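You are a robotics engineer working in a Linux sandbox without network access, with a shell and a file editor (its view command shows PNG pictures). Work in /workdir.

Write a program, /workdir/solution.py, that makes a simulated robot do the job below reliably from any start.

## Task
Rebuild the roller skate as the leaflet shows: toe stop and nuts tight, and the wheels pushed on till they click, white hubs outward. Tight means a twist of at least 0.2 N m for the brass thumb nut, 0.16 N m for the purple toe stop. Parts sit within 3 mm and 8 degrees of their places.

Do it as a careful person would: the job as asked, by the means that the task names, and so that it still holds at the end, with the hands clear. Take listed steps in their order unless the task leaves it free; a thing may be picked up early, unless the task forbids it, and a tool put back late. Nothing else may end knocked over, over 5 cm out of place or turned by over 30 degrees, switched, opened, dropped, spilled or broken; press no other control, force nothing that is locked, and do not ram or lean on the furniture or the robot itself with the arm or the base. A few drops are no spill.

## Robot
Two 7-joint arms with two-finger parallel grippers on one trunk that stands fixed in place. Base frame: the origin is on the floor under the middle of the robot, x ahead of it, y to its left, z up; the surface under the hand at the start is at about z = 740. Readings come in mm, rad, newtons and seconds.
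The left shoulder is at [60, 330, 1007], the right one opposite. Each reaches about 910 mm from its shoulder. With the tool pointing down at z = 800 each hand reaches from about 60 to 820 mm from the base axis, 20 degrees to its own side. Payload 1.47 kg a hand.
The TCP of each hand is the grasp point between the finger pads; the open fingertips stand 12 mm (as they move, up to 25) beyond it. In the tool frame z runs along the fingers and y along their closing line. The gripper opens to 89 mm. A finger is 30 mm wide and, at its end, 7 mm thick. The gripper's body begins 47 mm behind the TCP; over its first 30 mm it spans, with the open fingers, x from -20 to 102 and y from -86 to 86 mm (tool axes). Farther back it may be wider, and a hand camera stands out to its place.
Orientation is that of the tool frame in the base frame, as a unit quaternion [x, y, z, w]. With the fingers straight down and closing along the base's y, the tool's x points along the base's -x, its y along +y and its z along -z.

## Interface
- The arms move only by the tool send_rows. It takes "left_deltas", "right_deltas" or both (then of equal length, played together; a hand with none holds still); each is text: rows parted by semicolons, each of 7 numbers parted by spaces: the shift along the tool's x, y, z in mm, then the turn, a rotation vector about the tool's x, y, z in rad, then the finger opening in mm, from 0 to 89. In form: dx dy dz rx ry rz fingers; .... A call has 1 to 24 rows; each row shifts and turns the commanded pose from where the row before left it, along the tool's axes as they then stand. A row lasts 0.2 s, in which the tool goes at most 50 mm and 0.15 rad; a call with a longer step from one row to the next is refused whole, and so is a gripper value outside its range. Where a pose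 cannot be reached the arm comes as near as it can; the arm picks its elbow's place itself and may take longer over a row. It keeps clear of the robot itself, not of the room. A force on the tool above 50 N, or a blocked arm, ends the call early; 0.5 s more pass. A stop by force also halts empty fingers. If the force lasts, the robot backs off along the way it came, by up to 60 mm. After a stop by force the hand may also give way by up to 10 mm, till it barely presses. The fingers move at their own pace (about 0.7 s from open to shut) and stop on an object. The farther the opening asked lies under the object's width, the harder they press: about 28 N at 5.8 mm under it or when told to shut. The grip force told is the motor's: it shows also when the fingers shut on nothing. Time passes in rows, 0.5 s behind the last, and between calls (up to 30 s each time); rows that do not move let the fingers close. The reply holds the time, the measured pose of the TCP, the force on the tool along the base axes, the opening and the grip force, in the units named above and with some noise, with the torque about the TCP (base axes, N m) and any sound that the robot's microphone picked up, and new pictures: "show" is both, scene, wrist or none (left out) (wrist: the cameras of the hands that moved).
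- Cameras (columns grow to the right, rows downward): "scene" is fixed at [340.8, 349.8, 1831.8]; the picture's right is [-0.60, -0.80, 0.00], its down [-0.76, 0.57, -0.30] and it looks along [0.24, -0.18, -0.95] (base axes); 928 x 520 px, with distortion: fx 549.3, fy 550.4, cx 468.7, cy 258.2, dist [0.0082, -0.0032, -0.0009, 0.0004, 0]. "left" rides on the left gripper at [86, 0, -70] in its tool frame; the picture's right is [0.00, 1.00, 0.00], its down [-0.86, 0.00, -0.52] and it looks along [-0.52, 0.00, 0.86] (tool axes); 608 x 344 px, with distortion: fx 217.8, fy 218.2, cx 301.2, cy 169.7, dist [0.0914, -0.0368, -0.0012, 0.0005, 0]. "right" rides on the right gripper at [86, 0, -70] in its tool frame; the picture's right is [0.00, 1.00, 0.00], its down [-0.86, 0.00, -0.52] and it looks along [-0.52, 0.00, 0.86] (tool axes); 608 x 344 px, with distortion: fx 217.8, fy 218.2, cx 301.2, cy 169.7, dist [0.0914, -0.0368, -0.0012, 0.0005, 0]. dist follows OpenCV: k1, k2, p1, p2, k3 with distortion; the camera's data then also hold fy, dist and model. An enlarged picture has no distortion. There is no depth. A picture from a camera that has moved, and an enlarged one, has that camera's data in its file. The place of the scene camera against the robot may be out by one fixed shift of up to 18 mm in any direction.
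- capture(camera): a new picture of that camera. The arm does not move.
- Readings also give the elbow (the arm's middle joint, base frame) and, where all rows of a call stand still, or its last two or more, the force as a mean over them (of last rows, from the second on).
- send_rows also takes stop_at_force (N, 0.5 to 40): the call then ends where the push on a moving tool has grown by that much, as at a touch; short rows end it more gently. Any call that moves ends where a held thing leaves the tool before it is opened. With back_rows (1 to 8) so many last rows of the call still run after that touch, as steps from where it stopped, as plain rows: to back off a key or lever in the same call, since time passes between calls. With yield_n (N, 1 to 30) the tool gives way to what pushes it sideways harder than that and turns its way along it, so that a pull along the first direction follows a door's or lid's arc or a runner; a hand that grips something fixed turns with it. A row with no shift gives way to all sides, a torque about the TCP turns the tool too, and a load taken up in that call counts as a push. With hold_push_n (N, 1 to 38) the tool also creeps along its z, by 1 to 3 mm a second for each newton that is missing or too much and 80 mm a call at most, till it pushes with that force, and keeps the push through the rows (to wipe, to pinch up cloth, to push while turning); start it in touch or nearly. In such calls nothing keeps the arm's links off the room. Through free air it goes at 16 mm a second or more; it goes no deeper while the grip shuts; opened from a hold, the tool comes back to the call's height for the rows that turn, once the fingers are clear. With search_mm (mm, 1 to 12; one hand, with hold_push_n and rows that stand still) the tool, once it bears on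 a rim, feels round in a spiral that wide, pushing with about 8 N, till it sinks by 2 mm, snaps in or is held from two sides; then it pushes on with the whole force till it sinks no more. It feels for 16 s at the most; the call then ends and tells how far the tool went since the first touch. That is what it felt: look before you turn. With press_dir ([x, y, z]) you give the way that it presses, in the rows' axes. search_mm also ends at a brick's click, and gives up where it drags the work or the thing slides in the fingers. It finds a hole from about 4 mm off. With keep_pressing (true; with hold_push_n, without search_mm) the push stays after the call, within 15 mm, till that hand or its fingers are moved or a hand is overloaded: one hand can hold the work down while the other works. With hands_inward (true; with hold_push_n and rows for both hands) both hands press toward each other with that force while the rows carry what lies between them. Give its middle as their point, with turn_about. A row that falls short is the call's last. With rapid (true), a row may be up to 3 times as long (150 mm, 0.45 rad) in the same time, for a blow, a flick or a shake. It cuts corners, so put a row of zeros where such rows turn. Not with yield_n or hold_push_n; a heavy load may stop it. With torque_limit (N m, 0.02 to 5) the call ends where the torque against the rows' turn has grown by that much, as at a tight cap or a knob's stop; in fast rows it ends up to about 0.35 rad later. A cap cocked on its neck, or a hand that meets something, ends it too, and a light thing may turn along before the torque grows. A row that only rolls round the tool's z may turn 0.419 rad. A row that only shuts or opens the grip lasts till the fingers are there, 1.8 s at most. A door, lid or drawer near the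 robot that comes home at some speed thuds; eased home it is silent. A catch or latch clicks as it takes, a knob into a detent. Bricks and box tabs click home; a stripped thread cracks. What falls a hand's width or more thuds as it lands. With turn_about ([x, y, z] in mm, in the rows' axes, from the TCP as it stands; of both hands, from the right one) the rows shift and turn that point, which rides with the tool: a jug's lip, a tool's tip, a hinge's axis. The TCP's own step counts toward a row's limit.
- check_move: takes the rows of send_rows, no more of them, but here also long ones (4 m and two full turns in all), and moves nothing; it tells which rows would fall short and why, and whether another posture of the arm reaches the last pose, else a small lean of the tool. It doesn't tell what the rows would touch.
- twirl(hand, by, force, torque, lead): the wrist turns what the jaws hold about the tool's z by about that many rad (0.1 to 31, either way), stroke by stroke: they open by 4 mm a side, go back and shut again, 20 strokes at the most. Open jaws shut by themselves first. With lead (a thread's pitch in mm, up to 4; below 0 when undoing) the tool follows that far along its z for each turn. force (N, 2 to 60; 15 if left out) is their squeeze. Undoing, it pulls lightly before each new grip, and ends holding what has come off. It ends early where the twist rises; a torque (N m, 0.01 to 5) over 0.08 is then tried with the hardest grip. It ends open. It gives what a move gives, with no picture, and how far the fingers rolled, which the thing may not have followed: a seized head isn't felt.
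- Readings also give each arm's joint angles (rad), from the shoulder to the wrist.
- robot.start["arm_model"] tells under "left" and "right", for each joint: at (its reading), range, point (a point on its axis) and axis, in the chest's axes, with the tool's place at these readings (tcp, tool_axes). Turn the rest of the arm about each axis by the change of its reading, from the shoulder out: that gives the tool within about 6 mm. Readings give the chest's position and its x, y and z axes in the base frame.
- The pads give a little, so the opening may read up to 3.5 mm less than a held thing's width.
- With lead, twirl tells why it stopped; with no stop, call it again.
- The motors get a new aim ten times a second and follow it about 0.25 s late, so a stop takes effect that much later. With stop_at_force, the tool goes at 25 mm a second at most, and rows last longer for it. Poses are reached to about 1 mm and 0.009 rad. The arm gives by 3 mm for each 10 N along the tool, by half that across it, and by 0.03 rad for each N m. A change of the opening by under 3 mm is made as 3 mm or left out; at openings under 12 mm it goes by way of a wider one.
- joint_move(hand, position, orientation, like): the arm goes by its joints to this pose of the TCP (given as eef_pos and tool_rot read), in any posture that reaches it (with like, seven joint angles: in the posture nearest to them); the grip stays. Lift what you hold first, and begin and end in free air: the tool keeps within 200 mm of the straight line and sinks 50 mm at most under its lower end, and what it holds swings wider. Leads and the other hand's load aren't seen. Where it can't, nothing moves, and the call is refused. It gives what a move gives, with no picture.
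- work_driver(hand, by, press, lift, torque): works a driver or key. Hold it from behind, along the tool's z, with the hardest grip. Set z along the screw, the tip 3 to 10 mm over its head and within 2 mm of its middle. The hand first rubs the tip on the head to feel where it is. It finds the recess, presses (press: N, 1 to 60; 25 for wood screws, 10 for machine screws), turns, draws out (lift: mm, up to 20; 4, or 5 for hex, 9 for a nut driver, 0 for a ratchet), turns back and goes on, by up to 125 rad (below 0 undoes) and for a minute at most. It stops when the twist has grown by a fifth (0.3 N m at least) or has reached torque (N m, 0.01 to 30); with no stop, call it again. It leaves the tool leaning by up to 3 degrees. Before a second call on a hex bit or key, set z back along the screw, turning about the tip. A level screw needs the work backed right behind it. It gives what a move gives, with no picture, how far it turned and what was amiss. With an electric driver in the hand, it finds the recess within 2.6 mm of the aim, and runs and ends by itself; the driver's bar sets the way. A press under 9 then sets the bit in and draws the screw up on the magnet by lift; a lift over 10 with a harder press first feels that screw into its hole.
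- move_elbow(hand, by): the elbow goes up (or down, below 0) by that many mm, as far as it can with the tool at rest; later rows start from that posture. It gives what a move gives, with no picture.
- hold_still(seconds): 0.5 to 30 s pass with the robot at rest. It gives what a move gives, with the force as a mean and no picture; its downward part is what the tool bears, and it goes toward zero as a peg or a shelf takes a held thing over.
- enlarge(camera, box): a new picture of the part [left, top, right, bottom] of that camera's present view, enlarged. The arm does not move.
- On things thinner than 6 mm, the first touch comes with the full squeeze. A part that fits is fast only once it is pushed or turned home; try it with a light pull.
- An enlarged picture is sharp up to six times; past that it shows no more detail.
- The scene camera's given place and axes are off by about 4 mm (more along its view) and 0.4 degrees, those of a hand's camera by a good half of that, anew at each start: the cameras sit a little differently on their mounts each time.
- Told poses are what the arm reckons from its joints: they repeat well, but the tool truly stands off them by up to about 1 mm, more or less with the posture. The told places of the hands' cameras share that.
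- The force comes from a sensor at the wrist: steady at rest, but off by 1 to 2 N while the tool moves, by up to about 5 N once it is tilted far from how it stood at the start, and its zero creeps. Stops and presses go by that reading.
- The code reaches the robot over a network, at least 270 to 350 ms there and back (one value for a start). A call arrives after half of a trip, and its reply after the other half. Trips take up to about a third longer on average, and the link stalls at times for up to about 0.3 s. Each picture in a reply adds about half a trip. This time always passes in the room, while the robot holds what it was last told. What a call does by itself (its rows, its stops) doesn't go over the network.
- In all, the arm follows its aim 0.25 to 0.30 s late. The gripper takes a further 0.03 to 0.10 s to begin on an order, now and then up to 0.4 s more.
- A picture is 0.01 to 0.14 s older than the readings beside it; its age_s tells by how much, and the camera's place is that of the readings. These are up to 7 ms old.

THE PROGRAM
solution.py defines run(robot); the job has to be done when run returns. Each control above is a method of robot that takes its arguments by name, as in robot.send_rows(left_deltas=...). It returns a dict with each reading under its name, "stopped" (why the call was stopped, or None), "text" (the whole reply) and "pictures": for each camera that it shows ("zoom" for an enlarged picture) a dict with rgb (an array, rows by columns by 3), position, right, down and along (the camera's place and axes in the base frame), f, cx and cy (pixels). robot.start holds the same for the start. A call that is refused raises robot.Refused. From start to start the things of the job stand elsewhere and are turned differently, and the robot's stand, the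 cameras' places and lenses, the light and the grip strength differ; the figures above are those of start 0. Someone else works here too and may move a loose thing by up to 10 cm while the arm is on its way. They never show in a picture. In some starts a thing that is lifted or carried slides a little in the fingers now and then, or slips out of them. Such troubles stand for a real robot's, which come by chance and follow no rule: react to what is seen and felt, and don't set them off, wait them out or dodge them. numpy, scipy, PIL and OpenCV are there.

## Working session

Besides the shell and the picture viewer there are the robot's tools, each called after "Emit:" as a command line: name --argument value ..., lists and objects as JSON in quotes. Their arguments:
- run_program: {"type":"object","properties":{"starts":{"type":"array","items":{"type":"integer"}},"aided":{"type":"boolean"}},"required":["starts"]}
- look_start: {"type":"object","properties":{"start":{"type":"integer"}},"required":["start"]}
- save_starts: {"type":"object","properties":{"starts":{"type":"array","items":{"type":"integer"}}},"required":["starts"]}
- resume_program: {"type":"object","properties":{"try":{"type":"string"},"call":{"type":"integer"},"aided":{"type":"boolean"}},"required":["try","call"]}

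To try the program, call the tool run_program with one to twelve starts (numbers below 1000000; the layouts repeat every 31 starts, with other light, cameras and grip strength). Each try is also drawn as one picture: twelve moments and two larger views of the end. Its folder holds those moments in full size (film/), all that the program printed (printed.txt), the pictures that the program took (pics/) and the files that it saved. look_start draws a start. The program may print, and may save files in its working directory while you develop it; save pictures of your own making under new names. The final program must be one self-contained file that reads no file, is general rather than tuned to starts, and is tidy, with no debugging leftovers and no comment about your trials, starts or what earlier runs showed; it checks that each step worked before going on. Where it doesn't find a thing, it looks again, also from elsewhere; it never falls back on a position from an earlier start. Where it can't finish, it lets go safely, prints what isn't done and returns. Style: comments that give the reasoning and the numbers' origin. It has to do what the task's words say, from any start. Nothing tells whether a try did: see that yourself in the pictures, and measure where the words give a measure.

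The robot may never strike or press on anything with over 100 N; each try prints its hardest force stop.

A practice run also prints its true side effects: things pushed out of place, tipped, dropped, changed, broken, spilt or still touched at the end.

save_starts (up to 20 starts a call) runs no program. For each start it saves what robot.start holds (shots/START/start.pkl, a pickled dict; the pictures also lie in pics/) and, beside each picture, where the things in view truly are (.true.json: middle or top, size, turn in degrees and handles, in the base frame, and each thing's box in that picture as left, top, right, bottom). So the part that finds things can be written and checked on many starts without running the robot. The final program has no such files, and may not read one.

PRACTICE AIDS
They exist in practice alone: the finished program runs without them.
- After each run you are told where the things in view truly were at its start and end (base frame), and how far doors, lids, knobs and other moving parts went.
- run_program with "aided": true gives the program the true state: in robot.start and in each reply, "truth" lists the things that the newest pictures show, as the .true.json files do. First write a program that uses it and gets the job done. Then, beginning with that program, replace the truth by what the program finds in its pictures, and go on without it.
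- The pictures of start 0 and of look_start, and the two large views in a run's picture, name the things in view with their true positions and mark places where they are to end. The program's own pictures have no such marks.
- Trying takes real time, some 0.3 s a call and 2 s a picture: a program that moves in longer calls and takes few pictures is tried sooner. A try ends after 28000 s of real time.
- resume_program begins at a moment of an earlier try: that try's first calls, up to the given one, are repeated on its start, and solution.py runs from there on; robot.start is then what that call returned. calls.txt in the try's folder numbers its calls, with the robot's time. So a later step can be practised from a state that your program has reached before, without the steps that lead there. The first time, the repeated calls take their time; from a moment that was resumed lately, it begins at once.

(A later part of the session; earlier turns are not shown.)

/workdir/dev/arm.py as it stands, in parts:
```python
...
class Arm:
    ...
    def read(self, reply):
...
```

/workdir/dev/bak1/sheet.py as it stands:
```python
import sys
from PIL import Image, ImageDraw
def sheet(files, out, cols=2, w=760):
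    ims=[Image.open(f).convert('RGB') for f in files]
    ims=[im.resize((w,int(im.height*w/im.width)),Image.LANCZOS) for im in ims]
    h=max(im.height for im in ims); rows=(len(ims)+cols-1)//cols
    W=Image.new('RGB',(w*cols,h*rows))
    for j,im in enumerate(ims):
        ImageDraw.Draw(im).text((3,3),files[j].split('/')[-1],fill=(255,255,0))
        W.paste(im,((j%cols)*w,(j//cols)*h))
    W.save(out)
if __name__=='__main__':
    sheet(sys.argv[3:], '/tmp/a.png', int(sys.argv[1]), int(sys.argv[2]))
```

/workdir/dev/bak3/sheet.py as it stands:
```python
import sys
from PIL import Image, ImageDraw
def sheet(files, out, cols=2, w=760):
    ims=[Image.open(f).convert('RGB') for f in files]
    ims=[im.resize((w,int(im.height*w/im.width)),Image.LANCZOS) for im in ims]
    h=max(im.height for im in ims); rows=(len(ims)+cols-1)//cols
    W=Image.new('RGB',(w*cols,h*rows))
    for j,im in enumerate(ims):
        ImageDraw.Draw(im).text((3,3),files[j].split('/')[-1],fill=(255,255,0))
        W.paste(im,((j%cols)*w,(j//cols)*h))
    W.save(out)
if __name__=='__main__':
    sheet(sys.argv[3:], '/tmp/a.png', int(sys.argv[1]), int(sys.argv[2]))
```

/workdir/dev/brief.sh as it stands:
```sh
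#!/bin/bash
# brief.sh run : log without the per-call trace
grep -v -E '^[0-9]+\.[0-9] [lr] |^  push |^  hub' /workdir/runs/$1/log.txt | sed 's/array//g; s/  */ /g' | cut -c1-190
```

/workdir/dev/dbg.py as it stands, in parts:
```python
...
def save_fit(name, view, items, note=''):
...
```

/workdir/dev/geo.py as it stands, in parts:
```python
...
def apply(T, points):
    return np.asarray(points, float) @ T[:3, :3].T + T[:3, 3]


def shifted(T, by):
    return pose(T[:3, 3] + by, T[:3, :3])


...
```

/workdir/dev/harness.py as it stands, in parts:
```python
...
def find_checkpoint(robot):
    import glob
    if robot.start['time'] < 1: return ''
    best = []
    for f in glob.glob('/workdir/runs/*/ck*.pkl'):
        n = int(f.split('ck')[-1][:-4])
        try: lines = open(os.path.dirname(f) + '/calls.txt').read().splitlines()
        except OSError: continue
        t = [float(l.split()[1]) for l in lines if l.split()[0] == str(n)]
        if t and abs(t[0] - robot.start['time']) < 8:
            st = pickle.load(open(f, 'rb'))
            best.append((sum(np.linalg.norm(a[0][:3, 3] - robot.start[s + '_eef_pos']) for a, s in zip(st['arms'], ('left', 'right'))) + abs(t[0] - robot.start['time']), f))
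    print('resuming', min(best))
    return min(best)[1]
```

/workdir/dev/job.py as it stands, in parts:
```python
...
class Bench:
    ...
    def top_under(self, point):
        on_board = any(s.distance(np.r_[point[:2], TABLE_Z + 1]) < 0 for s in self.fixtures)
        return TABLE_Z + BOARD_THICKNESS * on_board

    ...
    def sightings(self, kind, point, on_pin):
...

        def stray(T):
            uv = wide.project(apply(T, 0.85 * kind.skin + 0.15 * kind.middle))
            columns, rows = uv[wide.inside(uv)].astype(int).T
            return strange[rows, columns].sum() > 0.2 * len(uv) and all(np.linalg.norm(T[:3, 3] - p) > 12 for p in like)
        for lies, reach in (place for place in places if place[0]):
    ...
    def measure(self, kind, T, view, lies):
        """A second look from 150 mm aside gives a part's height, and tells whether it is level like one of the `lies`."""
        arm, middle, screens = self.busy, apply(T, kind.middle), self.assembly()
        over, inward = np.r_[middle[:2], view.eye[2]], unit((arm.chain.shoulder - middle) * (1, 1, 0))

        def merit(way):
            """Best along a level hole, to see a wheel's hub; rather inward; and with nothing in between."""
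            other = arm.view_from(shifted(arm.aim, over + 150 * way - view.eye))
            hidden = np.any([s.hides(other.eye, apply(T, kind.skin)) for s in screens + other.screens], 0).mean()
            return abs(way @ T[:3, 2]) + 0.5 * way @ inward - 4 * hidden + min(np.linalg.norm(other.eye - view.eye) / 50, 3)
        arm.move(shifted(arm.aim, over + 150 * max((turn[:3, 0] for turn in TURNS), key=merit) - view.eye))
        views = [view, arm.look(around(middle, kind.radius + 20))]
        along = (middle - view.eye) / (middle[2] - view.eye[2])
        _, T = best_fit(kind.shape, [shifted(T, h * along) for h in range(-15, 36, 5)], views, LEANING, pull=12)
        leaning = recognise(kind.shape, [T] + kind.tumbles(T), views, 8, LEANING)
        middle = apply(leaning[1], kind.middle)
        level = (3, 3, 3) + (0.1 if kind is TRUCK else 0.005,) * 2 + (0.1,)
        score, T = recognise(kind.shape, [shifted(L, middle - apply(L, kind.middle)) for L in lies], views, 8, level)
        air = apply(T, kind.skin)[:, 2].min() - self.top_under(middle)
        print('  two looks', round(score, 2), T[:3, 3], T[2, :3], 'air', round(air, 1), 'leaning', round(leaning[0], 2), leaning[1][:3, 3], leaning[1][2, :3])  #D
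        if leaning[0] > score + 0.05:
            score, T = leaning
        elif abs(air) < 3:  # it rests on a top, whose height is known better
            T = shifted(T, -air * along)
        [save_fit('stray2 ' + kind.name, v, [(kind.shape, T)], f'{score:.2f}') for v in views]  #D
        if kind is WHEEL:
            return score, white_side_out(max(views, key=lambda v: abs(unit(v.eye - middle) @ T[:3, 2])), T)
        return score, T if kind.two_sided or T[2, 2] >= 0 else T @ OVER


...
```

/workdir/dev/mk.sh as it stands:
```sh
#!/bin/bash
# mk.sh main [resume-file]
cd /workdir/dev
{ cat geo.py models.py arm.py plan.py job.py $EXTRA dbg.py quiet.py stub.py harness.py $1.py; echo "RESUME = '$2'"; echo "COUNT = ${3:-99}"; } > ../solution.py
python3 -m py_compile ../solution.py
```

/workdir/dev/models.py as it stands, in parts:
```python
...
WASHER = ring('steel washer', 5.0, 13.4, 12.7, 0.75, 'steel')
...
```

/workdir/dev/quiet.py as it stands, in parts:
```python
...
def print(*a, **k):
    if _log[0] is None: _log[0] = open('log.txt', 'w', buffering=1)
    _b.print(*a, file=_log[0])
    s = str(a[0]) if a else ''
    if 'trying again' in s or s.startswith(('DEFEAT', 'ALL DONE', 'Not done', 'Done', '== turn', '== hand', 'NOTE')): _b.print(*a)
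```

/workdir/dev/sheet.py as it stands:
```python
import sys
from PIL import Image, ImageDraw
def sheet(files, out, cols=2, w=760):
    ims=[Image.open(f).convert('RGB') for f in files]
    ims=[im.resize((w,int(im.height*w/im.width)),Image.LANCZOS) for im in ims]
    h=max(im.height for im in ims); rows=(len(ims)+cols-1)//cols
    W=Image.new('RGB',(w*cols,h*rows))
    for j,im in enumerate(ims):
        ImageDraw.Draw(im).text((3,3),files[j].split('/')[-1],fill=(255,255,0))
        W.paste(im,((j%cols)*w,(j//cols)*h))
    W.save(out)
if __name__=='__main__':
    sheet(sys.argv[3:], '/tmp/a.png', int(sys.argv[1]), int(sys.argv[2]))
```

View /tmp/a.png

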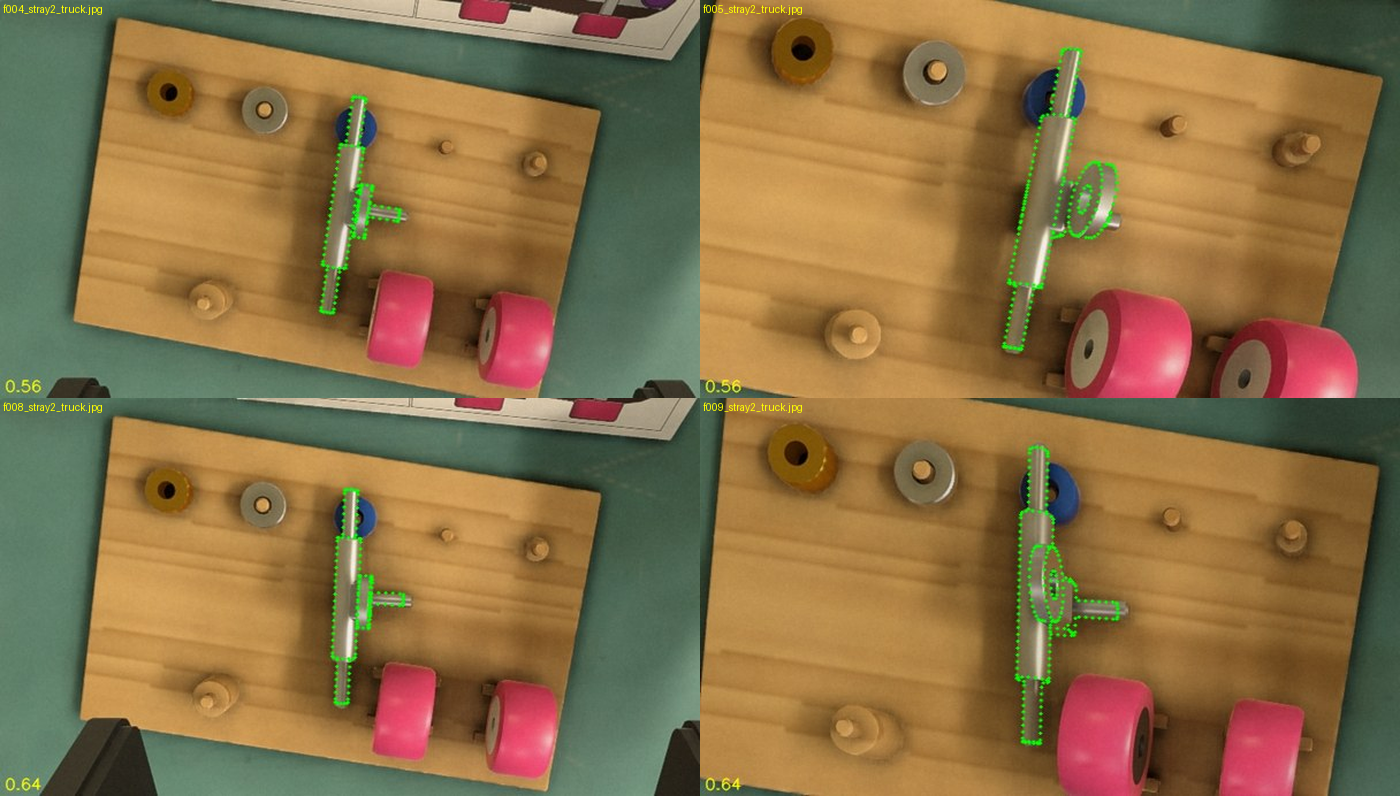

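```bash
cd /workdir/dev; python3 - <<'EOF'
s=open('job.py').read()
old=s[s.index("        air = apply(T, kind.skin)[:, 2].min() - self.top_under(middle)"):s.index("        [save_fit('stray2 '")]
new='''        print('  two looks', round(score, 2), T[:3, 3], T[2, :3], 'leaning', round(leaning[0], 2), leaning[1][:3, 3], leaning[1][2, :3])  #D
        leans = leaning[0] > score + 0.05
        score, T = leaning if leans else (score, T)
        lowest = min(apply(T, kind.skin), key=lambda point: point[2])
        air = lowest[2] - self.top_under(lowest if leans else middle)
        print('  air', round(air, 1))  #D
        if -6 < air < (0 if leans else 3):  # it rests on a top, whose height is known better
            T = shifted(T, -air * along)
'''
s=s.replace(old,new)
open('job.py','w').write(s)
EOF
./mk.sh e14 ""
```

```text
(no output)
```

Emit:
resume_program --try "034_start17" --call 300 --aided true

```text
start 17: the program ran to its end; ended at 2465 s after 841 calls; force stops 0; side effects: skate seat0 on the floor; picture: runs/038_start17/film.png
truly, at the start (base frame, mm): steel washer middle [664.0, 295.0, 760.0], turned -90.0 degrees; orange cushion middle [665.0, 350.0, 756.0], turned -90.0 degrees; blue cushion middle [665.0, 405.0, 755.0], turned -90.0 degrees; steel washer middle [665.0, 460.0, 760.0], turned -90.0 degrees; skate truck middle [561.0, 474.0, 773.0], turned 0.0 degrees; steel washer middle [647.0, -60.0, 760.0], turned -78.0 degrees; orange cushion middle [658.0, -113.0, 756.0], turned -78.0 degrees; blue cushion middle [669.0, -167.0, 755.0], turned -78.0 degrees; steel washer middle [680.0, -221.0, 760.0], turned -78.0 degrees; skate truck middle [580.0, -255.0, 773.0], turned 12.0 degrees; pink wheel middle [559.0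, 293.0, 780.0], turned -68.0 degrees; pink wheel middle [560.0, 361.0, 780.0], turned -68.0 degrees; brass thumb nut middle [665.0, 518.0, 755.0], turned -90.0 degrees; pink wheel middle [543.0, -78.0, 780.0], turned -149.0 degrees; pink wheel middle [557.0, -144.0, 780.0], turned -149.0 degrees; brass thumb nut middle [691.0, -278.0, 755.0], turned -78.0 degrees
truly, at the end (base frame, mm): orange cushion middle [760.0, 111.0, 921.0], turned -99.0 degrees; blue cushion middle [760.0, 111.0, 938.0], turned -93.0 degrees; steel washer middle [760.0, 111.0, 912.0], turned -86.0 degrees; skate truck middle [772.0, 110.0, 926.0], turned -1.0 degrees; steel washer middle [676.0, 109.0, 912.0], turned -28.0 degrees; orange cushion middle [676.0, 110.0, 921.0], turned -153.0 degrees; blue cushion middle [676.0, 109.0, 938.0], turned -170.0 degrees; steel washer middle [659.0, -139.0, 752.0], turned 130.0 degrees; skate truck middle [663.0, 110.0, 926.0], turned 180.0 degrees; pink wheel middle [560.0, 293.0, 780.0], turned -180.0 degrees; pink wheel middle [560.0, 361.0, 780.0], turned -179.0 degrees; brass thumb nut middle [665.0, 518.0, 755.0], turned -90.0 degrees; pink wheel middle [544.0, -77.0, 780.0], turned 11.0 degrees; pink wheel middle [557.0, -144.0, 780.0], turned 11.0 degrees; brass thumb nut middle [691.0, -278.0, 755.0], turned -79.0 degrees; purple toe stop middle [607.0, 110.0, 932.0], turned -26.0 degrees
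teel washer [781. 269. 754.] up [1.   0.   0.09] true [760.0, 111.0, 912.0] 0
upper rear steel washer: the fingers closed to 0.0 mm on the steel washer; trying again
NOTE found steel washer [ 659. -139.  752.] up [0. 0. 1.] true [659.0, -139.0, 752.0] 180
== turn over steel washer: left cost 15.27 w 26.8 z [ 0.43  0.04 -0.9 ]  
upper rear steel washer: the steel washer is not where it was; trying again
NOTE found steel washer [779. 285. 753.] up [ 1.   -0.    0.07] true [760.0, 111.0, 912.0] 0
== turn over steel washer: left cost 15.98 w 26.8 z [ 0.55  0.06 -0.83]  
upper rear steel washer: the steel washer is not where it was; trying again
NOTE found steel washer [780. 291. 753.] up [ 0.99 -0.    0.12] true [760.0, 111.0, 912.0] 0
== turn over steel washer: left cost 17.50 w 26.8 z [ 0.45  0.05 -0.89]  
upper rear steel washer: the steel washer is not where it was; trying again
NOTE found steel washer [779. 292. 754.] up [ 0.99 -0.    0.15] true [760.0, 111.0, 912.0] 0
== turn over steel washer: left cost 17.36 w 26.8 z [ 0.62  0.05 -0.78]  
upper rear steel washer: the steel washer is not where it was; trying again
NOTE found steel washer [779. 279. 758.] up [ 0.99 -0.    0.13] true [760.0, 111.0, 912.0] 0
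== turn over steel washer: left cost 13.50 w 26.8 z [ 0.73  0.07 -0.68]  
upper rear steel washer: the fingers closed to 0.0 mm on the steel washer; trying again
NOTE found steel washer [787. 275. 754.] up [1.   0.   0.09] true [760.0, 111.0, 912.0] 0
== turn over steel washer: left cost 16.68 w 26.8 z [ 0.58  0.07 -0.81]  
upper rear steel washer: the steel washer is not where it was; trying again
NOTE found steel washer [747. 619. 755.] up [ 1.   -0.    0.09] true [760.0, 111.0, 912.0] 0
upper rear steel washer: the fingers closed to 0.0 mm on the steel washer; trying again
NOTE found steel washer [750. 615. 757.] up [ 0.99 -0.    0.15] true [760.0, 111.0, 912.0] 0
upper rear steel washer: the fingers closed to 0.0 mm on the steel washer; trying again
NOTE found steel washer [750. 610. 755.] up [0.99 0.   0.12] true [760.0, 111.0, 912.0] 0
upper rear steel washer: the fingers closed to 0.0 mm on the steel washer; trying again
NOTE found steel washer [787. 275. 756.] up [1.  0.  0.1] true [760.0, 111.0, 912.0] 0
== turn over steel washer: left cost 7.36 w 26.8 z [ 0.71  0.07 -0.7 ] [ 660.11   30.88 1013.61] fit
upper rear steel washer: the fingers met something over the steel washer; trying again
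DEFEAT the upper rear steel washer could not be fitted
```

```bash
cd /workdir/runs/038_start17; cut -c1-140 printed.txt | head -32; ls f*.jpg | sed -n 40,75p | tr '\n' ' '; ls ck*
```

```text
== turn over truck: right cost 3.65 w 29.2 z [ 0.66  0.21 -0.72] [ 660.11   30.88 1025.87] fit
NOTE drop truck [ 611. -133. 1017.] 0.35
front truck: the truck slipped out of the fingers; trying again
NOTE found truck [ 674. -147.  765.] up [ 0.21 -0.02 -0.98] true [660.0, -147.0, 771.0] 171
== turn over truck: right cost 16.86 w 7.6 z [ 0.13 -0.02 -0.99] [ 660.15  -49.12 1036.19] 
NOTE found truck [648. 345. 761.] up [0.38 0.4  0.83] true [632.0, 342.0, 762.0] 34
NOTE drop blue cushion [664. 409. 916.] 0.48
rear blue cushion: the blue cushion slipped out of the fingers; trying again
NOTE found blue cushion [705. 399. 756.] up [0. 0. 1.] true [703.0, 397.0, 755.0] 0
NOTE drop blue cushion [ 664. -163.  895.] 0.14
front blue cushion: the blue cushion slipped out of the fingers; trying again
NOTE found blue cushion [ 677. -199.  756.] up [ 0. -0.  1.] true [676.0, -198.0, 755.0] 180
NOTE drop steel washer [674. 239. 993.] 0.48
upper rear steel washer: the steel washer slipped out of the fingers; trying again
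NOTE found steel washer [781. 269. 754.] up [1.   0.   0.09] true [760.0, 111.0, 912.0] 0
upper rear steel washer: the fingers closed to 0.0 mm on the steel washer; trying again
NOTE found steel washer [ 659. -139.  752.] up [0. 0. 1.] true [659.0, -139.0, 752.0] 180
== turn over steel washer: left cost 15.27 w 26.8 z [ 0.43  0.04 -0.9 ]  
upper rear steel washer: the steel washer is not where it was; trying again
NOTE found steel washer [779. 285. 753.] up [ 1.   -0.    0.07] true [760.0, 111.0, 912.0] 0
== turn over steel washer: left cost 15.98 w 26.8 z [ 0.55  0.06 -0.83]  
upper rear steel washer: the steel washer is not where it was; trying again
NOTE found steel washer [780. 291. 753.] up [ 0.99 -0.    0.12] true [760.0, 111.0, 912.0] 0
== turn over steel washer: left cost 17.50 w 26.8 z [ 0.45  0.05 -0.89]  
upper rear steel washer: the steel washer is not where it was; trying again
NOTE found steel washer [779. 292. 754.] up [ 0.99 -0.    0.15] true [760.0, 111.0, 912.0] 0
== turn over steel washer: left cost 17.36 w 26.8 z [ 0.62  0.05 -0.78]  
upper rear steel washer: the steel washer is not where it was; trying again
NOTE found steel washer [779. 279. 758.] up [ 0.99 -0.    0.13] true [760.0, 111.0, 912.0] 0
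== turn over steel washer: left cost 13.50 w 26.8 z [ 0.73  0.07 -0.68]  
upper rear steel washer: the fingers closed to 0.0 mm on the steel washer; trying again
NOTE found steel washer [787. 275. 754.] up [1.   0.   0.09] true [760.0, 111.0, 912.0] 0
f040_stray2_steel_washer.jpg f041_stray_steel_washer.jpg f042_stray2_steel_washer.jpg f043_stray2_steel_washer.jpg f044_stray_steel_washer.jpg f045_stray_steel_washer.jpg f046_stray2_steel_washer.jpg f047_stray2_steel_washer.jpg f048_wide_steel_washer.jpg f049_stray_steel_washer.jpg f050_stray2_steel_washer.jpg f051_stray2_steel_washer.jpg f052_stray_steel_washer.jpg f053_stray2_steel_washer.jpg f054_stray2_steel_washer.jpg f055_stray_steel_washer.jpg f056_stray2_steel_washer.jpg f057_stray2_steel_washer.jpg f058_stray_steel_washer.jpg f059_stray2_steel_washer.jpg f060_stray2_steel_washer.jpg f061_stray_steel_washer.jpg f062_stray2_steel_washer.jpg f063_stray2_steel_washer.jpg f064_stray_steel_washer.jpg f065_stray2_steel_washer.jpg f066_stray2_steel_washer.jpg f067_wide_steel_washer.jpg f068_stray_steel_washer.jpg f069_stray2_steel_washer.jpg f070_stray2_steel_washer.jpg f071_stray_steel_washer.jpg f072_stray2_steel_washer.jpg f073_stray2_steel_washer.jpg f074_stray_steel_washer.jpg f075_stray2_steel_washer.jpg ck302.pkl
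ck365.pkl
ck401.pkl
ck435.pkl
```

```bash
cd /workdir/runs/038_start17; /workdir/dev/brief.sh 038_start17 | sed -n '/NOTE drop steel/,/closed to/p' | grep -E "wide|two looks|room|NOTE" | cut -c1-130 | head -50
```

```text
NOTE drop steel washer [674. 239. 993.] 0.48
 wide steel washer [673.2 237.8 755. ] [[791.0, 253.0, 742.0], [781.0, 274.0, 742.0], [813.0, 274.0, 742.0], [810.0, 243.0, 742.0]
 two looks 0.28 [805.34 253.68 778.12] [1. 0. 0.] leaning 0.28 [805.21 253.67 778.3 ] [ 1. -0. 0.]
 room 25.0 False
 two looks 0.32 [768.45 282.28 778.41] [ 1. -0. -0.] leaning 0.66 [772.63 275.16 778.79] [-0.96 -0.03 0.27]
 room 25.6 True
 two looks 0.26 [804.15 273.45 781.84] [1. 0. 0.] leaning 0.36 [800.85 273.41 782.57] [-0.9 0. 0.44]
 room 30.0 True
 two looks 0.29 [808.9 249.71 768.15] [ 1. -0. -0.] leaning 0.29 [809.05 249.75 768.24] [ 1. -0. 0.]
 room 15.0 True
 two looks 0.27 [808.97 276.65 785.01] [ 1. 0. -0.] leaning 0.38 [805.02 274.35 781.82] [-0.95 0.01 0.3 ]
 room 28.7 True
 wide steel washer [740.02 202.92 755. ] [[792.0, 255.0, 742.0], [782.0, 276.0, 742.0], [814.0, 247.0, 742.0], [807.0, 278.0, 742.
 two looks 0.36 [776.13 288.34 768.21] [1. 0. 0.] leaning 0.51 [778.1 289.21 769.81] [-0.97 -0.02 0.23]
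 room 16.6 True
 two looks 0.37 [775.9 288.71 768.65] [1. 0. 0.] leaning 0.51 [777.98 289.1 770.1 ] [-0.97 -0.02 0.23]
 room 16.9 True
 two looks 0.24 [818.21 244.1 758.88] [ 1. -0. -0.] leaning 0.27 [817.39 244.8 758.91] [ 1. -0. 0.08]
 room 5.7 True
 two looks 0.29 [795.1 279.74 777.56] [1. 0. 0.] leaning 0.36 [801.48 274.02 778.67] [-0.89 -0.01 0.46]
 room 26.2 True
 two looks 0.25 [819.39 243.59 760.1 ] [ 1. -0. 0.] leaning 0.27 [817.98 244.64 758.33] [ 1. 0. -0.09]
 room 7.0 True
 two looks 0.22 [798.36 309.55 784.78] [ 1. -0. -0.] leaning 0.28 [801.44 309.51 784.5 ] [-0.98 0.02 0.21]
 room 31.2 False
 wide steel washer [720.07 110.91 902.92] [[762.0, 111.0, 947.0], [640.0, 111.0, 903.0], [720.0, 111.0, 903.0], [800.0, 111.0, 903
 two looks 0.28 [676.09 110.06 929.47] [-0. 0. 1.] leaning 0.35 [675.9 110.2 928.55] [-0.17 -0. 0.99]
 room -4.1 False
 two looks 0.21 [673.96 109.7 920.53] [-0. -0. 1.] leaning 0.28 [673.39 109.84 920.63] [-0.56 0.03 0.83]
 room -5.9 False
 two looks 0.28 [784.87 135.95 938.78] [ 1. -0. 0.] leaning 0.21 [787.13 135.87 939.88] [ 1. -0. -0.01]
 room -5.0 True
 wide steel washer [550.02 202.82 755. ] [[450.0, 91.0, 742.0], [454.0, 114.0, 742.0], [454.0, 68.0, 742.0], [400.0, 194.0, 742.0]
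 two looks 0.28 [439.78 121.65 740.29] [ 1. -0. 0.] leaning 0.32 [436.14 116.15 739.24] [-0.96 0. 0.27]
 room -12.9 True
 two looks 0.26 [439.32 122. 737.73] [ 1. 0. -0.] leaning 0.33 [436.09 119.21 737.84] [-0.96 0. 0.27]
 room -15.3 False
 two looks 0.24 [453.86 56.38 738.71] [ 1. -0. 0.] leaning 0.27 [453.43 54.94 737.83] [-0.98 -0. 0.21]
 room -14.4 True
 two looks 0.27 [440.05 133.64 739.17] [1. 0. 0.] leaning 0.33 [435.98 126.47 738.06] [-0.96 0. 0.27]
 room -15.1 True
 wide steel washer [739.93 385.92 755. ] [[791.0, 250.0, 742.0], [795.0, 384.0, 742.0], [808.0, 264.0, 742.0], [787.0, 350.0, 742.
 two looks 0.4 [779.8 272.1 753.93] [ 1. 0. -0.] leaning 0.51 [781.1 268.6 753.5] [1. 0. 0.09]
 room 0.2 True
NOTE found steel washer [781. 269. 754.] up [1. 0. 0.09] true [760.0, 111.0, 912.0] 0
```

```bash
cd /workdir/runs/038_start17; python3 /workdir/dev/sheet.py 4 400 $(ls f*stray2_steel*.jpg | head -24 | sed -n '1~2p')
```

```text
(no output)
```

View /tmp/a.png

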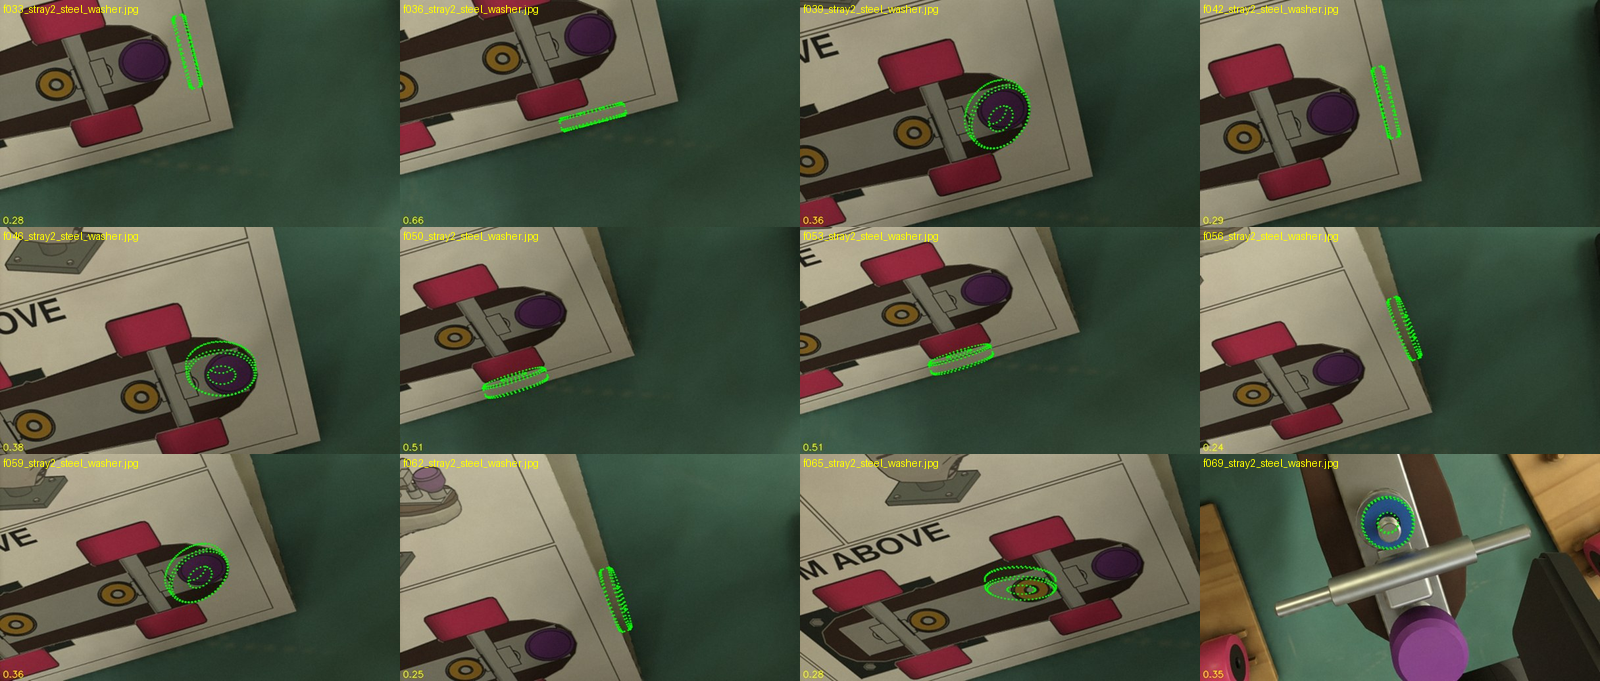

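```bash
cd /workdir/dev; python3 - <<'EOF'
s=open('job.py').read()
s=s.replace('''        def stray(T):
            uv = wide''','''        def stray(T):
            if kind is WASHER and abs(T[2, 2]) < 0.4:  # any two lines would pass for a washer on its edge
                return False
            uv = wide''')
open('job.py','w').write(s)
EOF
./mk.sh e14 ""
```

```text
(no output)
```

Emit:
resume_program --try "033_start16" --call 286 --aided true

```text
start 16: the program ran to its end; ended at 1420 s after 232 calls; force stops 0; side effects: none; picture: runs/039_start16/film.png
truly, at the start (base frame, mm): steel washer middle [722.0, 309.0, 760.0], turned -94.0 degrees; orange cushion middle [726.0, 364.0, 756.0], turned -94.0 degrees; blue cushion middle [729.0, 419.0, 755.0], turned -94.0 degrees; steel washer middle [732.0, 474.0, 760.0], turned -94.0 degrees; skate truck middle [629.0, 493.0, 773.0], turned -4.0 degrees; steel washer middle [739.0, -78.0, 760.0], turned -73.0 degrees; orange cushion middle [755.0, -130.0, 756.0], turned -73.0 degrees; blue cushion middle [772.0, -183.0, 755.0], turned -73.0 degrees; steel washer middle [788.0, -235.0, 760.0], turned -73.0 degrees; skate truck middle [693.0, -279.0, 773.0], turned 17.0 degrees; pink wheel middle [617.0, 312.0, 780.0], turned -71.0 degrees; pink wheel middle [622.0, 380.0, 780.0], turned -71.0 degrees; brass thumb nut middle [736.0, 531.0, 755.0], turned -94.0 degrees; pink wheel middle [638.0, -106.0, 780.0], turned -95.0 degrees; pink wheel middle [658.0, -171.0, 780.0], turned -95.0 degrees; brass thumb nut middle [806.0, -291.0, 755.0], turned -73.0 degrees
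truly, at the end (base frame, mm): steel washer middle [759.0, 110.0, 912.0], turned -146.0 degrees; orange cushion middle [759.0, 110.0, 921.0], turned -55.0 degrees; blue cushion middle [728.0, 419.0, 755.0], turned -90.0 degrees; steel washer middle [732.0, 473.0, 761.0], turned -94.0 degrees; skate truck middle [772.0, 110.0, 926.0], turned -1.0 degrees; steel washer middle [676.0, 110.0, 913.0], turned -22.0 degrees; orange cushion middle [677.0, 110.0, 921.0], turned -9.0 degrees; blue cushion middle [675.0, 110.0, 932.0], turned -120.0 degrees; steel washer middle [790.0, -235.0, 760.0], turned -73.0 degrees; skate truck middle [761.0, -77.0, 768.0], turned -99.0 degrees; pink wheel middle [616.0, 312.0, 780.0], turned 177.0 degrees; pink wheel middle [621.0, 380.0, 780.0], turned 177.0 degrees; brass thumb nut middle [736.0, 531.0, 755.0], turned -94.0 degrees; pink wheel middle [641.0, -104.0, 780.0], turned 17.0 degrees; pink wheel middle [660.0, -168.0, 780.0], turned 17.0 degrees; brass thumb nut middle [807.0, -290.0, 755.0], turned -73.0 degrees
680. -155. 1013.] 0.35
front truck: the truck slipped out of the fingers; trying again
NOTE found truck [758. -84. 750.] up [ 0.36 -0.02 -0.93] true [752.0, -86.0, 768.0] 157
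== turn: drag truck right 31.3 [ 739.92 -104.03  784.1 ] [35.  0.  0.] [ 0.32  0.12 -0.94]
NOTE found truck [765. -76. 760.] up [ 0.33 -0.03 -0.94] true [758.0, -81.0, 768.0] 157
== turn over truck: right cost 4.56 w 14.0 z [ 0.27 -0.09 -0.96] [ 660.15  -49.12 1030.79] fit
front truck: the fingers met something over the truck; trying again
NOTE found truck [766. -75. 757.] up [ 0.39 -0.   -0.92] true [758.0, -81.0, 768.0] 157
== turn over truck: right cost 6.20 w 14.0 z [ 0.29  0.02 -0.96] [ 660.15  -49.12 1030.24] fit
front truck: the fingers met something over the truck; trying again
NOTE found truck [766. -76. 758.] up [ 0.36 -0.02 -0.93] true [759.0, -81.0, 768.0] 157
== turn over truck: right cost 7.37 w 14.0 z [ 0.25 -0.12 -0.96] [ 660.15  -49.12 1030.79] fit
front truck: the fingers met something over the truck; trying again
NOTE found truck [767. -75. 757.] up [ 0.36 -0.02 -0.93] true [759.0, -82.0, 768.0] 157
== turn over truck: right cost 10.10 w 14.0 z [ 0.25 -0.11 -0.96] [ 660.15  -49.12 1030.79] fit
front truck: the fingers met something over the truck; trying again
NOTE found truck [767. -75. 757.] up [ 0.35 -0.02 -0.93] true [760.0, -82.0, 768.0] 157
== turn over truck: right cost 13.33 w 14.0 z [ 0.26 -0.11 -0.96] [ 660.15  -49.12 1030.79] fit
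front truck: the fingers met something over the truck; trying again
NOTE found truck [767. -76. 758.] up [ 0.38 -0.01 -0.93] true [760.0, -82.0, 768.0] 157
== turn over truck: right cost 8.99 w 14.0 z [ 0.3   0.03 -0.95] [ 660.15  -49.12 1030.24] fit
front truck: the fingers met something over the truck; trying again
NOTE found truck [767. -75. 757.] up [ 0.37 -0.01 -0.93] true [760.0, -82.0, 768.0] 157
== turn over truck: right cost 11.77 w 14.0 z [ 0.17  0.45 -0.88] [ 660.07  110.88 1031.5 ] fit
front truck: the fingers met something over the truck; trying again
NOTE found truck [767. -76. 758.] up [ 0.36 -0.02 -0.93] true [760.0, -81.0, 768.0] 157
== turn over truck: right cost 13.30 w 14.0 z [ 0.18  0.44 -0.88] [ 660.07  110.88 1031.5 ] fit
front truck: the fingers met something over the truck; trying again
NOTE found truck [763. -77. 751.] up [ 0.36 -0.05 -0.93] true [760.0, -81.0, 768.0] 157
== turn: drag truck right 31.4 [ 752.21 -101.98  785.11] [35.  0.  0.] [ 0.32  0.12 -0.94]
DEFEAT the front truck could not be fitted
```

```bash
cd /workdir/runs/039_start16; /workdir/dev/brief.sh 039_start16 | head -42 | cut -c1-170; grep -E "move<take" log.txt | head -12 | cut -c1-260; ls f*.jpg | head -30 | tr '\n' ' '
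```

```text
resuming (np.float64(1088.259515555913), '/workdir/runs/038_start17/ck302.pkl')
CHECKPOINT 304
== turn over truck: right cost 3.65 w 29.2 z [ 0.66 0.21 -0.72] [ 660.11 30.88 1025.87] fit
 pick truck 0.1 (([ 608.45, -194.68, 791.71]), ([ 6.81, -12.95, 0.25]), ([ 0. , 0. , -0.33]))
front truck: the truck is not where it was; trying again
 wide truck [ 601.64 -181.73 755. ] [[673.0, -243.0, 762.0], [431.0, -184.0, 762.0], [620.0, -118.0, 762.0]]
 stray 0.62 [ 675.29 -242.83 752.11] [0.39 0.37 0.84]
 two looks 0.63 [ 673.3 -241.52 759.94] [0.38 0.38 0.84] leaning 0.62 [ 673.31 -241.53 759.93] [0.38 0.38 0.84]
 air 9.6
 room -2.4 True
NOTE found truck [ 673. -242. 760.] up [0.38 0.38 0.84] true [683.0, -233.0, 762.0] 34
== front truck: right cost 2.39 from [ 673.3 -241.52 759.94] z [ 0.21 0.11 -0.97] -> [ 0.16 0.34 -0.93] arc 0
 pick truck 0.69 (([ 665.05, -240.72, 759.37]), ([-8.25, 0.8 , -0.56]), ([ 0. , -0. , 0.15]))
NOTE drop truck [ 680. -155. 1013.] 0.35
front truck: the truck slipped out of the fingers; trying again
 wide truck [ 679.7 -154.5 755. ] [[632.0, -188.0, 762.0], [608.0, -117.0, 762.0], [715.0, -98.0, 762.0], [767.0, -239.0, 762.0], [771.0, -142.0, 762.0], [642.0, -306.0, 
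 stray 0.21 [ 664.09 -192.33 781.23] [-0.98 0.18 -0.11]
 stray 0.24 [ 652.5 -108.16 762.14] [-0.78 0.4 0.48]
 stray 0.58 [764.57 -79.94 745.48] [ 0.33 0.02 -0.94]
 two looks 0.59 [762.31 -82.16 758.39] [ 0.38 -0.01 -0.93] leaning 0.6 [762.29 -82.16 758.37] [ 0.38 -0.02 -0.93]
 air 9.0
 room 6.9 True
 stray 0.28 [ 800.28 -245.48 736.19] [0.62 0.32 0.72]
 stray 0.4 [ 768.06 -113.68 779.74] [-0.99 -0.04 -0.12]
 two looks 0.58 [761.94 -81.98 758.04] [ 0.38 -0.01 -0.92] leaning 0.33 [ 758.85 -115.56 783. ] [-0.82 -0.38 -0.44]
 air 9.1
 room 6.8 True
 wide truck [ 740.21 -163.08 755. ] [[727.0, -104.0, 762.0], [768.0, -240.0, 762.0], [626.0, -189.0, 762.0], [602.0, -117.0, 762.0]]
 stray 0.62 [762.14 -80.66 749.64] [ 0.35 0. -0.94]
 two looks 0.6 [762.13 -82.27 758.22] [ 0.37 -0.02 -0.93] leaning 0.59 [762.06 -82.34 758.4 ] [ 0.41 -0.01 -0.91]
 air 8.4
 room 6.6 True
 stray 0.3 [ 793.06 -243.53 747.63] [0.37 0.35 0.86]
 stray 0.28 [ 672.08 -186.85 748.98] [ 0.24 0.11 -0.97]
 stray 0.26 [ 607.58 -123.02 749.82] [0.52 0.49 0.7 ]
 wide truck [ 550.21 -163.18 755. ] [[433.0, -177.0, 762.0], [625.0, -118.0, 762.0], [648.0, -186.0, 762.0], [400.0, -69.0, 762.0]]
 stray 0.49 [ 445.7 -158.57 779.3 ] [-0.92 -0.4 -0.01]
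 two looks 0.41 [ 443.11 -162.87 768.09] [-1. -0.01 0.03] leaning 0.41 [ 443.31 -162.79 768.22] [-1. -0.01 0.02]
 air -13.1
 room -13.1 True
 stray 0.21 [ 666.63 -133.97 745.37] [ 0.52 -0.33 -0.78]
 stray 0.2 [ 669.31 -208.47 759.82] [-0.02 0.43 0.9 ]
711.3 r move<take<turn_over p[ 575.6 -190.5  853.1] F[-0.5 -0.8 -0.2] M[ 0.05 -0.13  0.09] g49.7 q1.3 0.4 -0.9 2.3 2.2 0.2 -1.5
740.3 r move<take<attempt p[ 674.5 -215.5  846.2] F[-0.4 -0.3 -0.1] M[ 0.03 -0.08  0.02] g34.0 q0.1 0.5 0.0 1.8 0.1 0.6 1.4
744.4 r move<take<attempt p[ 670.8 -212.7  801.5] F[-0.4 -0.5 -0.2] M[ 0.06 -0.08  0.02] g34.0 q0.1 0.6 0.0 1.8 0.1 0.5 1.4
943.6 r move<take<turn_over p[714.8 -86.6 846.1] F[-0.9 -0.3 -0.2] M[ 0.01 -0.17  0.04] g34.5 q0.5 0.8 -0.1 1.4 -0.2 0.8 0.9
948.2 r move<take<turn_over p[712.5 -87.9 786.1] F[-0.5 -0.4  0.3] M[ 0.01 -0.12  0.03] g34.5 q0.5 0.8 -0.1 1.4 -0.2 0.7 0.9 stopped in row 4 (right hand): the force on the tool changed by as much as was asked; the commanded pose now lies on the row's line, as
984.8 r move<take<turn_over p[714.5 -89.7 847.4] F[-0.8 -0.3 -0.3] M[ 0.02 -0.16  0.03] g34.0 q0.4 0.7 -0.1 1.5 -0.1 0.7 0.8
989.5 r move<take<turn_over p[713.1 -91.5 784.1] F[-1.9 -0.8  1.5] M[ 0.07 -0.14  0.04] g34.0 q0.4 0.8 -0.1 1.5 -0.1 0.6 0.8 stopped in row 4 (right hand): the force on the tool changed by as much as was asked; the commanded pose now lies on the row's line, as
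1051.8 r move<take<turn_over p[716.7 -85.1 846.4] F[-0.6 -0.3  0.1] M[ 0.03 -0.12  0.03] g34.0 q0.5 0.8 -0.1 1.3 -0.2 0.9 0.9
1056.5 r move<take<turn_over p[714.7 -86.4 786.9] F[-1.1  0.5  1. ] M[-0.01 -0.11  0.04] g34.0 q0.5 0.9 -0.1 1.3 -0.2 0.8 0.9 stopped in row 4 (right hand): the force on the tool changed by as much as was asked; the commanded pose now lies on the row's line, a
1092.7 r move<take<turn_over p[717.3 -85.1 845.9] F[-0.4 -0.4  0. ] M[ 0.03 -0.1   0.03] g34.5 q0.5 0.8 -0.1 1.3 -0.2 0.8 0.9
1097.1 r move<take<turn_over p[715.  -87.  786.7] F[-1.  -0.5  1.4] M[ 0.   -0.12  0.02] g34.5 q0.5 0.9 -0.1 1.4 -0.2 0.7 0.9 stopped in row 4 (right hand): the force on the tool changed by as much as was asked; the commanded pose now lies on the row's line, a
1133.2 r move<take<turn_over p[716.9 -84.9 846.2] F[-0.6 -0.3 -0.1] M[ 0.01 -0.12  0.03] g34.0 q0.5 0.8 -0.1 1.3 -0.1 0.8 0.9
f001_pick_truck.jpg f002_wide_truck.jpg f003_stray_truck.jpg f004_stray2_truck.jpg f005_stray2_truck.jpg f006_pick_truck.jpg f007_wide_truck.jpg f008_stray_truck.jpg f009_stray_truck.jpg f010_stray_truck.jpg f011_stray2_truck.jpg f012_stray2_truck.jpg f013_stray_truck.jpg f014_stray_truck.jpg f015_stray2_truck.jpg f016_stray2_truck.jpg f017_wide_truck.jpg f018_stray_truck.jpg f019_stray2_truck.jpg f020_stray2_truck.jpg f021_stray_truck.jpg f022_stray_truck.jpg f023_stray_truck.jpg f024_wide_truck.jpg f025_stray_truck.jpg f026_stray2_truck.jpg f027_stray2_truck.jpg f028_stray_truck.jpg f029_stray_truck.jpg f030_wide_truck.jpg 
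```

```bash
cd /workdir/dev; python3 - <<'EOF'
s=open('harness.py').read()
s=s.replace("abs(t[0] - robot.start['time']) < 8:","abs(t[0] - robot.start['time']) < 60:")
s=s.replace("+ abs(t[0] - robot.start['time']), f))","+ 0.1 * abs(t[0] - robot.start['time']), f))")
s=s.replace("    print('resuming', min(best))\n","    print('NOTE resuming', min(best))\n    assert min(best)[0] < 8\n")
open('harness.py','w').write(s)
EOF
./mk.sh e14 ""; for r in 032_start10 032_start14; do grep -c "trying" ../runs/$r/log.txt; grep -E "^CHECKPOINT|^== " ../runs/$r/log.txt | cut -c1-32 | tr '\n' '|'; echo; done
```

```text
0
CHECKPOINT 26|== toe stop: left cost 7.63 from|CHECKPOINT 182|== lower rear steel washer: left|CHECKPOINT 199|== lower front steel washer: rig|CHECKPOINT 215|== rear orange cushion: left cos|CHECKPOINT 231|== front orange cushion: right c|CHECKPOINT 246|== rear truck: left cost 2.44 fr|CHECKPOINT 265|== front truck: right cost 3.88 |CHECKPOINT 284|== rear blue cushion: left cost |CHECKPOINT 300|== front blue cushion: right cos|CHECKPOINT 317|== upper rear steel washer: left|CHECKPOINT 332|== upper front steel washer: rig|CHECKPOINT 348|== rear brass thumb nut: left co|CHECKPOINT 519|== front brass thumb nut: right |CHECKPOINT 698|== rear left wheel: left cost 3.|CHECKPOINT 725|== rear right wheel: right cost |CHECKPOINT 747|== front right wheel: right cost|CHECKPOINT 771|== front left wheel: left cost 2|CHECKPOINT 795|
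1
CHECKPOINT 27|== toe stop: left cost 9.50 from|CHECKPOINT 436|== lower rear steel washer: left|CHECKPOINT 450|== lower front steel washer: rig|CHECKPOINT 467|== rear orange cushion: left cos|CHECKPOINT 483|== front orange cushion: right c|CHECKPOINT 500|== rear truck: left cost 2.45 fr|CHECKPOINT 518|== front truck: right cost 4.01 |CHECKPOINT 537|== rear blue cushion: left cost |CHECKPOINT 551|== front blue cushion: right cos|CHECKPOINT 569|== upper rear steel washer: left|CHECKPOINT 584|== upper front steel washer: rig|CHECKPOINT 601|== rear brass thumb nut: left co|CHECKPOINT 716|== front brass thumb nut: right |CHECKPOINT 901|== rear left wheel: left cost 3.|== rear left wheel: left cost 3.|CHECKPOINT 936|== rear right wheel: right cost |CHECKPOINT 966|== front right wheel: right cost|CHECKPOINT 990|== front left wheel: left cost 5|CHECKPOINT 1018|
```

Emit:
resume_program --try "032_start10" --call 348 --aided true

```text
start 10: the program ran to its end; ended at 3721 s after 1536 calls; force stops 0; side effects: none; picture: runs/040_start10/film.png
truly, at the start (base frame, mm): steel washer middle [669.0, 278.0, 760.0], turned -103.0 degrees; orange cushion middle [682.0, 332.0, 756.0], turned -103.0 degrees; blue cushion middle [694.0, 386.0, 755.0], turned -103.0 degrees; steel washer middle [706.0, 439.0, 760.0], turned -103.0 degrees; skate truck middle [608.0, 475.0, 773.0], turned -13.0 degrees; steel washer middle [740.0, -112.0, 760.0], turned -80.0 degrees; orange cushion middle [750.0, -166.0, 756.0], turned -80.0 degrees; blue cushion middle [760.0, -220.0, 755.0], turned -80.0 degrees; steel washer middle [769.0, -274.0, 760.0], turned -80.0 degrees; skate truck middle [669.0, -305.0, 773.0], turned 10.0 degrees; pink wheel middle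 [566.0, 299.0, 780.0], turned -80.0 degrees; pink wheel middle [581.0, 365.0, 780.0], turned -80.0 degrees; brass thumb nut middle [719.0, 496.0, 755.0], turned -103.0 degrees; pink wheel middle [637.0, -127.0, 780.0], turned -103.0 degrees; pink wheel middle [648.0, -194.0, 780.0], turned -103.0 degrees; brass thumb nut middle [779.0, -332.0, 755.0], turned -80.0 degrees
truly, at the end (base frame, mm): steel washer middle [760.0, 109.0, 946.0], turned -112.0 degrees; orange cushion middle [760.0, 111.0, 921.0], turned -71.0 degrees; blue cushion middle [760.0, 110.0, 938.0], turned -146.0 degrees; steel washer middle [760.0, 111.0, 912.0], turned -71.0 degrees; skate truck middle [774.0, 110.0, 926.0], turned -2.0 degrees; steel washer middle [675.0, 110.0, 912.0], turned -22.0 degrees; orange cushion middle [675.0, 110.0, 921.0], turned -9.0 degrees; blue cushion middle [675.0, 110.0, 938.0], turned -22.0 degrees; steel washer middle [676.0, 110.0, 946.0], turned -23.0 degrees; skate truck middle [663.0, 110.0, 926.0], turned 180.0 degrees; pink wheel middle [566.0, 299.0, 780.0], turned -33.0 degrees; pink wheel middle [581.0, 365.0, 780.0], turned -34.0 degrees; brass thumb nut middle [759.0, 110.0, 954.0], turned -141.0 degrees; pink wheel middle [637.0, -127.0, 780.0], turned 8.0 degrees; pink wheel middle [648.0, -194.0, 780.0], turned -2.0 degrees; brass thumb nut middle [759.0, 110.0, 965.0], turned 17.0 degrees
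NOTE resuming (np.float64(1.0944580133199102), '/workdir/runs/032_start10/ck348.pkl')
NOTE drop brass thumb nut [714. 501. 917.] 0.35
rear brass thumb nut: the brass thumb nut slipped out of the fingers; trying again
NOTE found brass thumb nut [756. 526. 756.] up [ 0. -0.  1.] true [756.0, 527.0, 755.0] 180
rear brass thumb nut: the brass thumb nut slipped out of the fingers; trying again
NOTE found brass thumb nut [760. 111. 955.] up [ 0. -0.  1.] true [761.0, 110.0, 954.0] 179
rear brass thumb nut: the brass thumb nut slipped out of the fingers; trying again
NOTE found brass thumb nut [759. 111. 955.] up [ 0. -0.  1.] true [760.0, 110.0, 954.0] 179
rear brass thumb nut: the brass thumb nut slipped out of the fingers; trying again
NOTE found brass thumb nut [759. 110. 955.] up [ 0. -0.  1.] true [760.0, 110.0, 954.0] 179
rear brass thumb nut: the brass thumb nut is not on its pin; trying again
DEFEAT a brass thumb nut is not to be found
```

```bash
cd /workdir/dev; ./brief.sh 032_start14 | sed -n '/== toe stop/,/CHECKPOINT 436/p' | grep -v step | cut -c1-120 | head -40
```

```text
== toe stop: left cost 9.50 from [645.04 28.32 755.57] z [ 0.32 0.38 -0.87] -> [ 0. 0.5 -0.87] arc 100
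 pick toe stop 0.71 (([644.39, 28.76, 755.15]), ([-0.65, 0.43, -0.41]), ([ 0., -0., 0.]))
 held 0.58 [-0.09 0.22 -0.28] [-0.04 0.22 0. ] slid 0.64 [-0.8 0.2 -0.47] [-0.11 0.3 0. ]
 host 0.39 [-2.05 -6.27 1.94] pin 0.2 [-0.1 -0.19 -0. ]
 felt 2.14 [-5.65 1.69 2.14]
 stroke 7.3 False 99 [-6.99 0.26 1.97] F [ 2.3 7.2 -2.3] 38.1
 stroke 6.8 True 36 [-1.06 -2.71 7.16] F [-0.5 0.4 2.1] 38.1
 tightened 0.044 drift 0.049 8
 stroke 6.51 True 36 [-1.13 -2.8 6.3 ] F [-1.7 1.2 3. ] 37.2
 tightened 0.051 drift 0.078 8
 stroke 6.21 True 51 [-2.7 -3.63 5.94] F [-0.2 0.6 2.2] 38.1
 tightened 0.049 drift 0.084 8
 stroke 5.84 True 56 [-2.54 -5.18 5.24] F [-1.4 0.9 2.2] 37.5
 tightened 0.058 drift 0.075 8
 stroke 5.45 False 99 [-8.16 -5.87 4.53] F [-18.3 14.7 9.4] 37.5
 tightened 0.045 drift 0.106 8
 stroke 4.84 False 99 [-8.01 -5.76 4.43] F [-18.3 14.2 9.4] 38.1
 tightened 0.055 drift 0.057 8
 stroke 4.23 False 99 [-8.02 -5.8 3.4 ] F [-19. 14.8 9.5] 38.1
 tightened 0.061 drift 0.067 8
 stroke 3.62 False 99 [-7.96 -5.75 3.33] F [-18.4 14.8 9.6] 38.1
 tightened 0.073 drift 0.05 8
 stroke 3.0 False 99 [-7.97 -5.45 2.23] F [-16.9 13.3 9.4] 37.5
 tightened 0.069 drift 0.08 8
 stroke 2.39 False 99 [-7.95 -5.86 1.63] F [-18.4 14. 9.8] 37.2
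 tightened 0.045 drift 0.073 8
 stroke 1.78 False 99 [-7.92 -5.49 1.4 ] F [-19. 15.1 10.1] 37.5
 tightened 0.037 drift 0.04 8
 stroke 1.17 False 99 [-8.06 -5.86 0.93] F [-19.2 15.2 10.3] 37.5
 tightened 0.059 drift 0.083 8
 stroke 0.56 False 99 [-8.1 -5.64 0.59] F [-18.6 14.6 9.9] 37.5
 tightened 0.055 drift 0.05 8
 stroke -0.05 True 54 [-2.65 -4.52 0.49] F [0.2 1.5 1.9] 37.5
 tightened 0.427 drift 0.033 2
 seated 0.76 [-5.29 1.22 -2.91] [-0.15 0.43 -0. ]
CHECKPOINT 436
```

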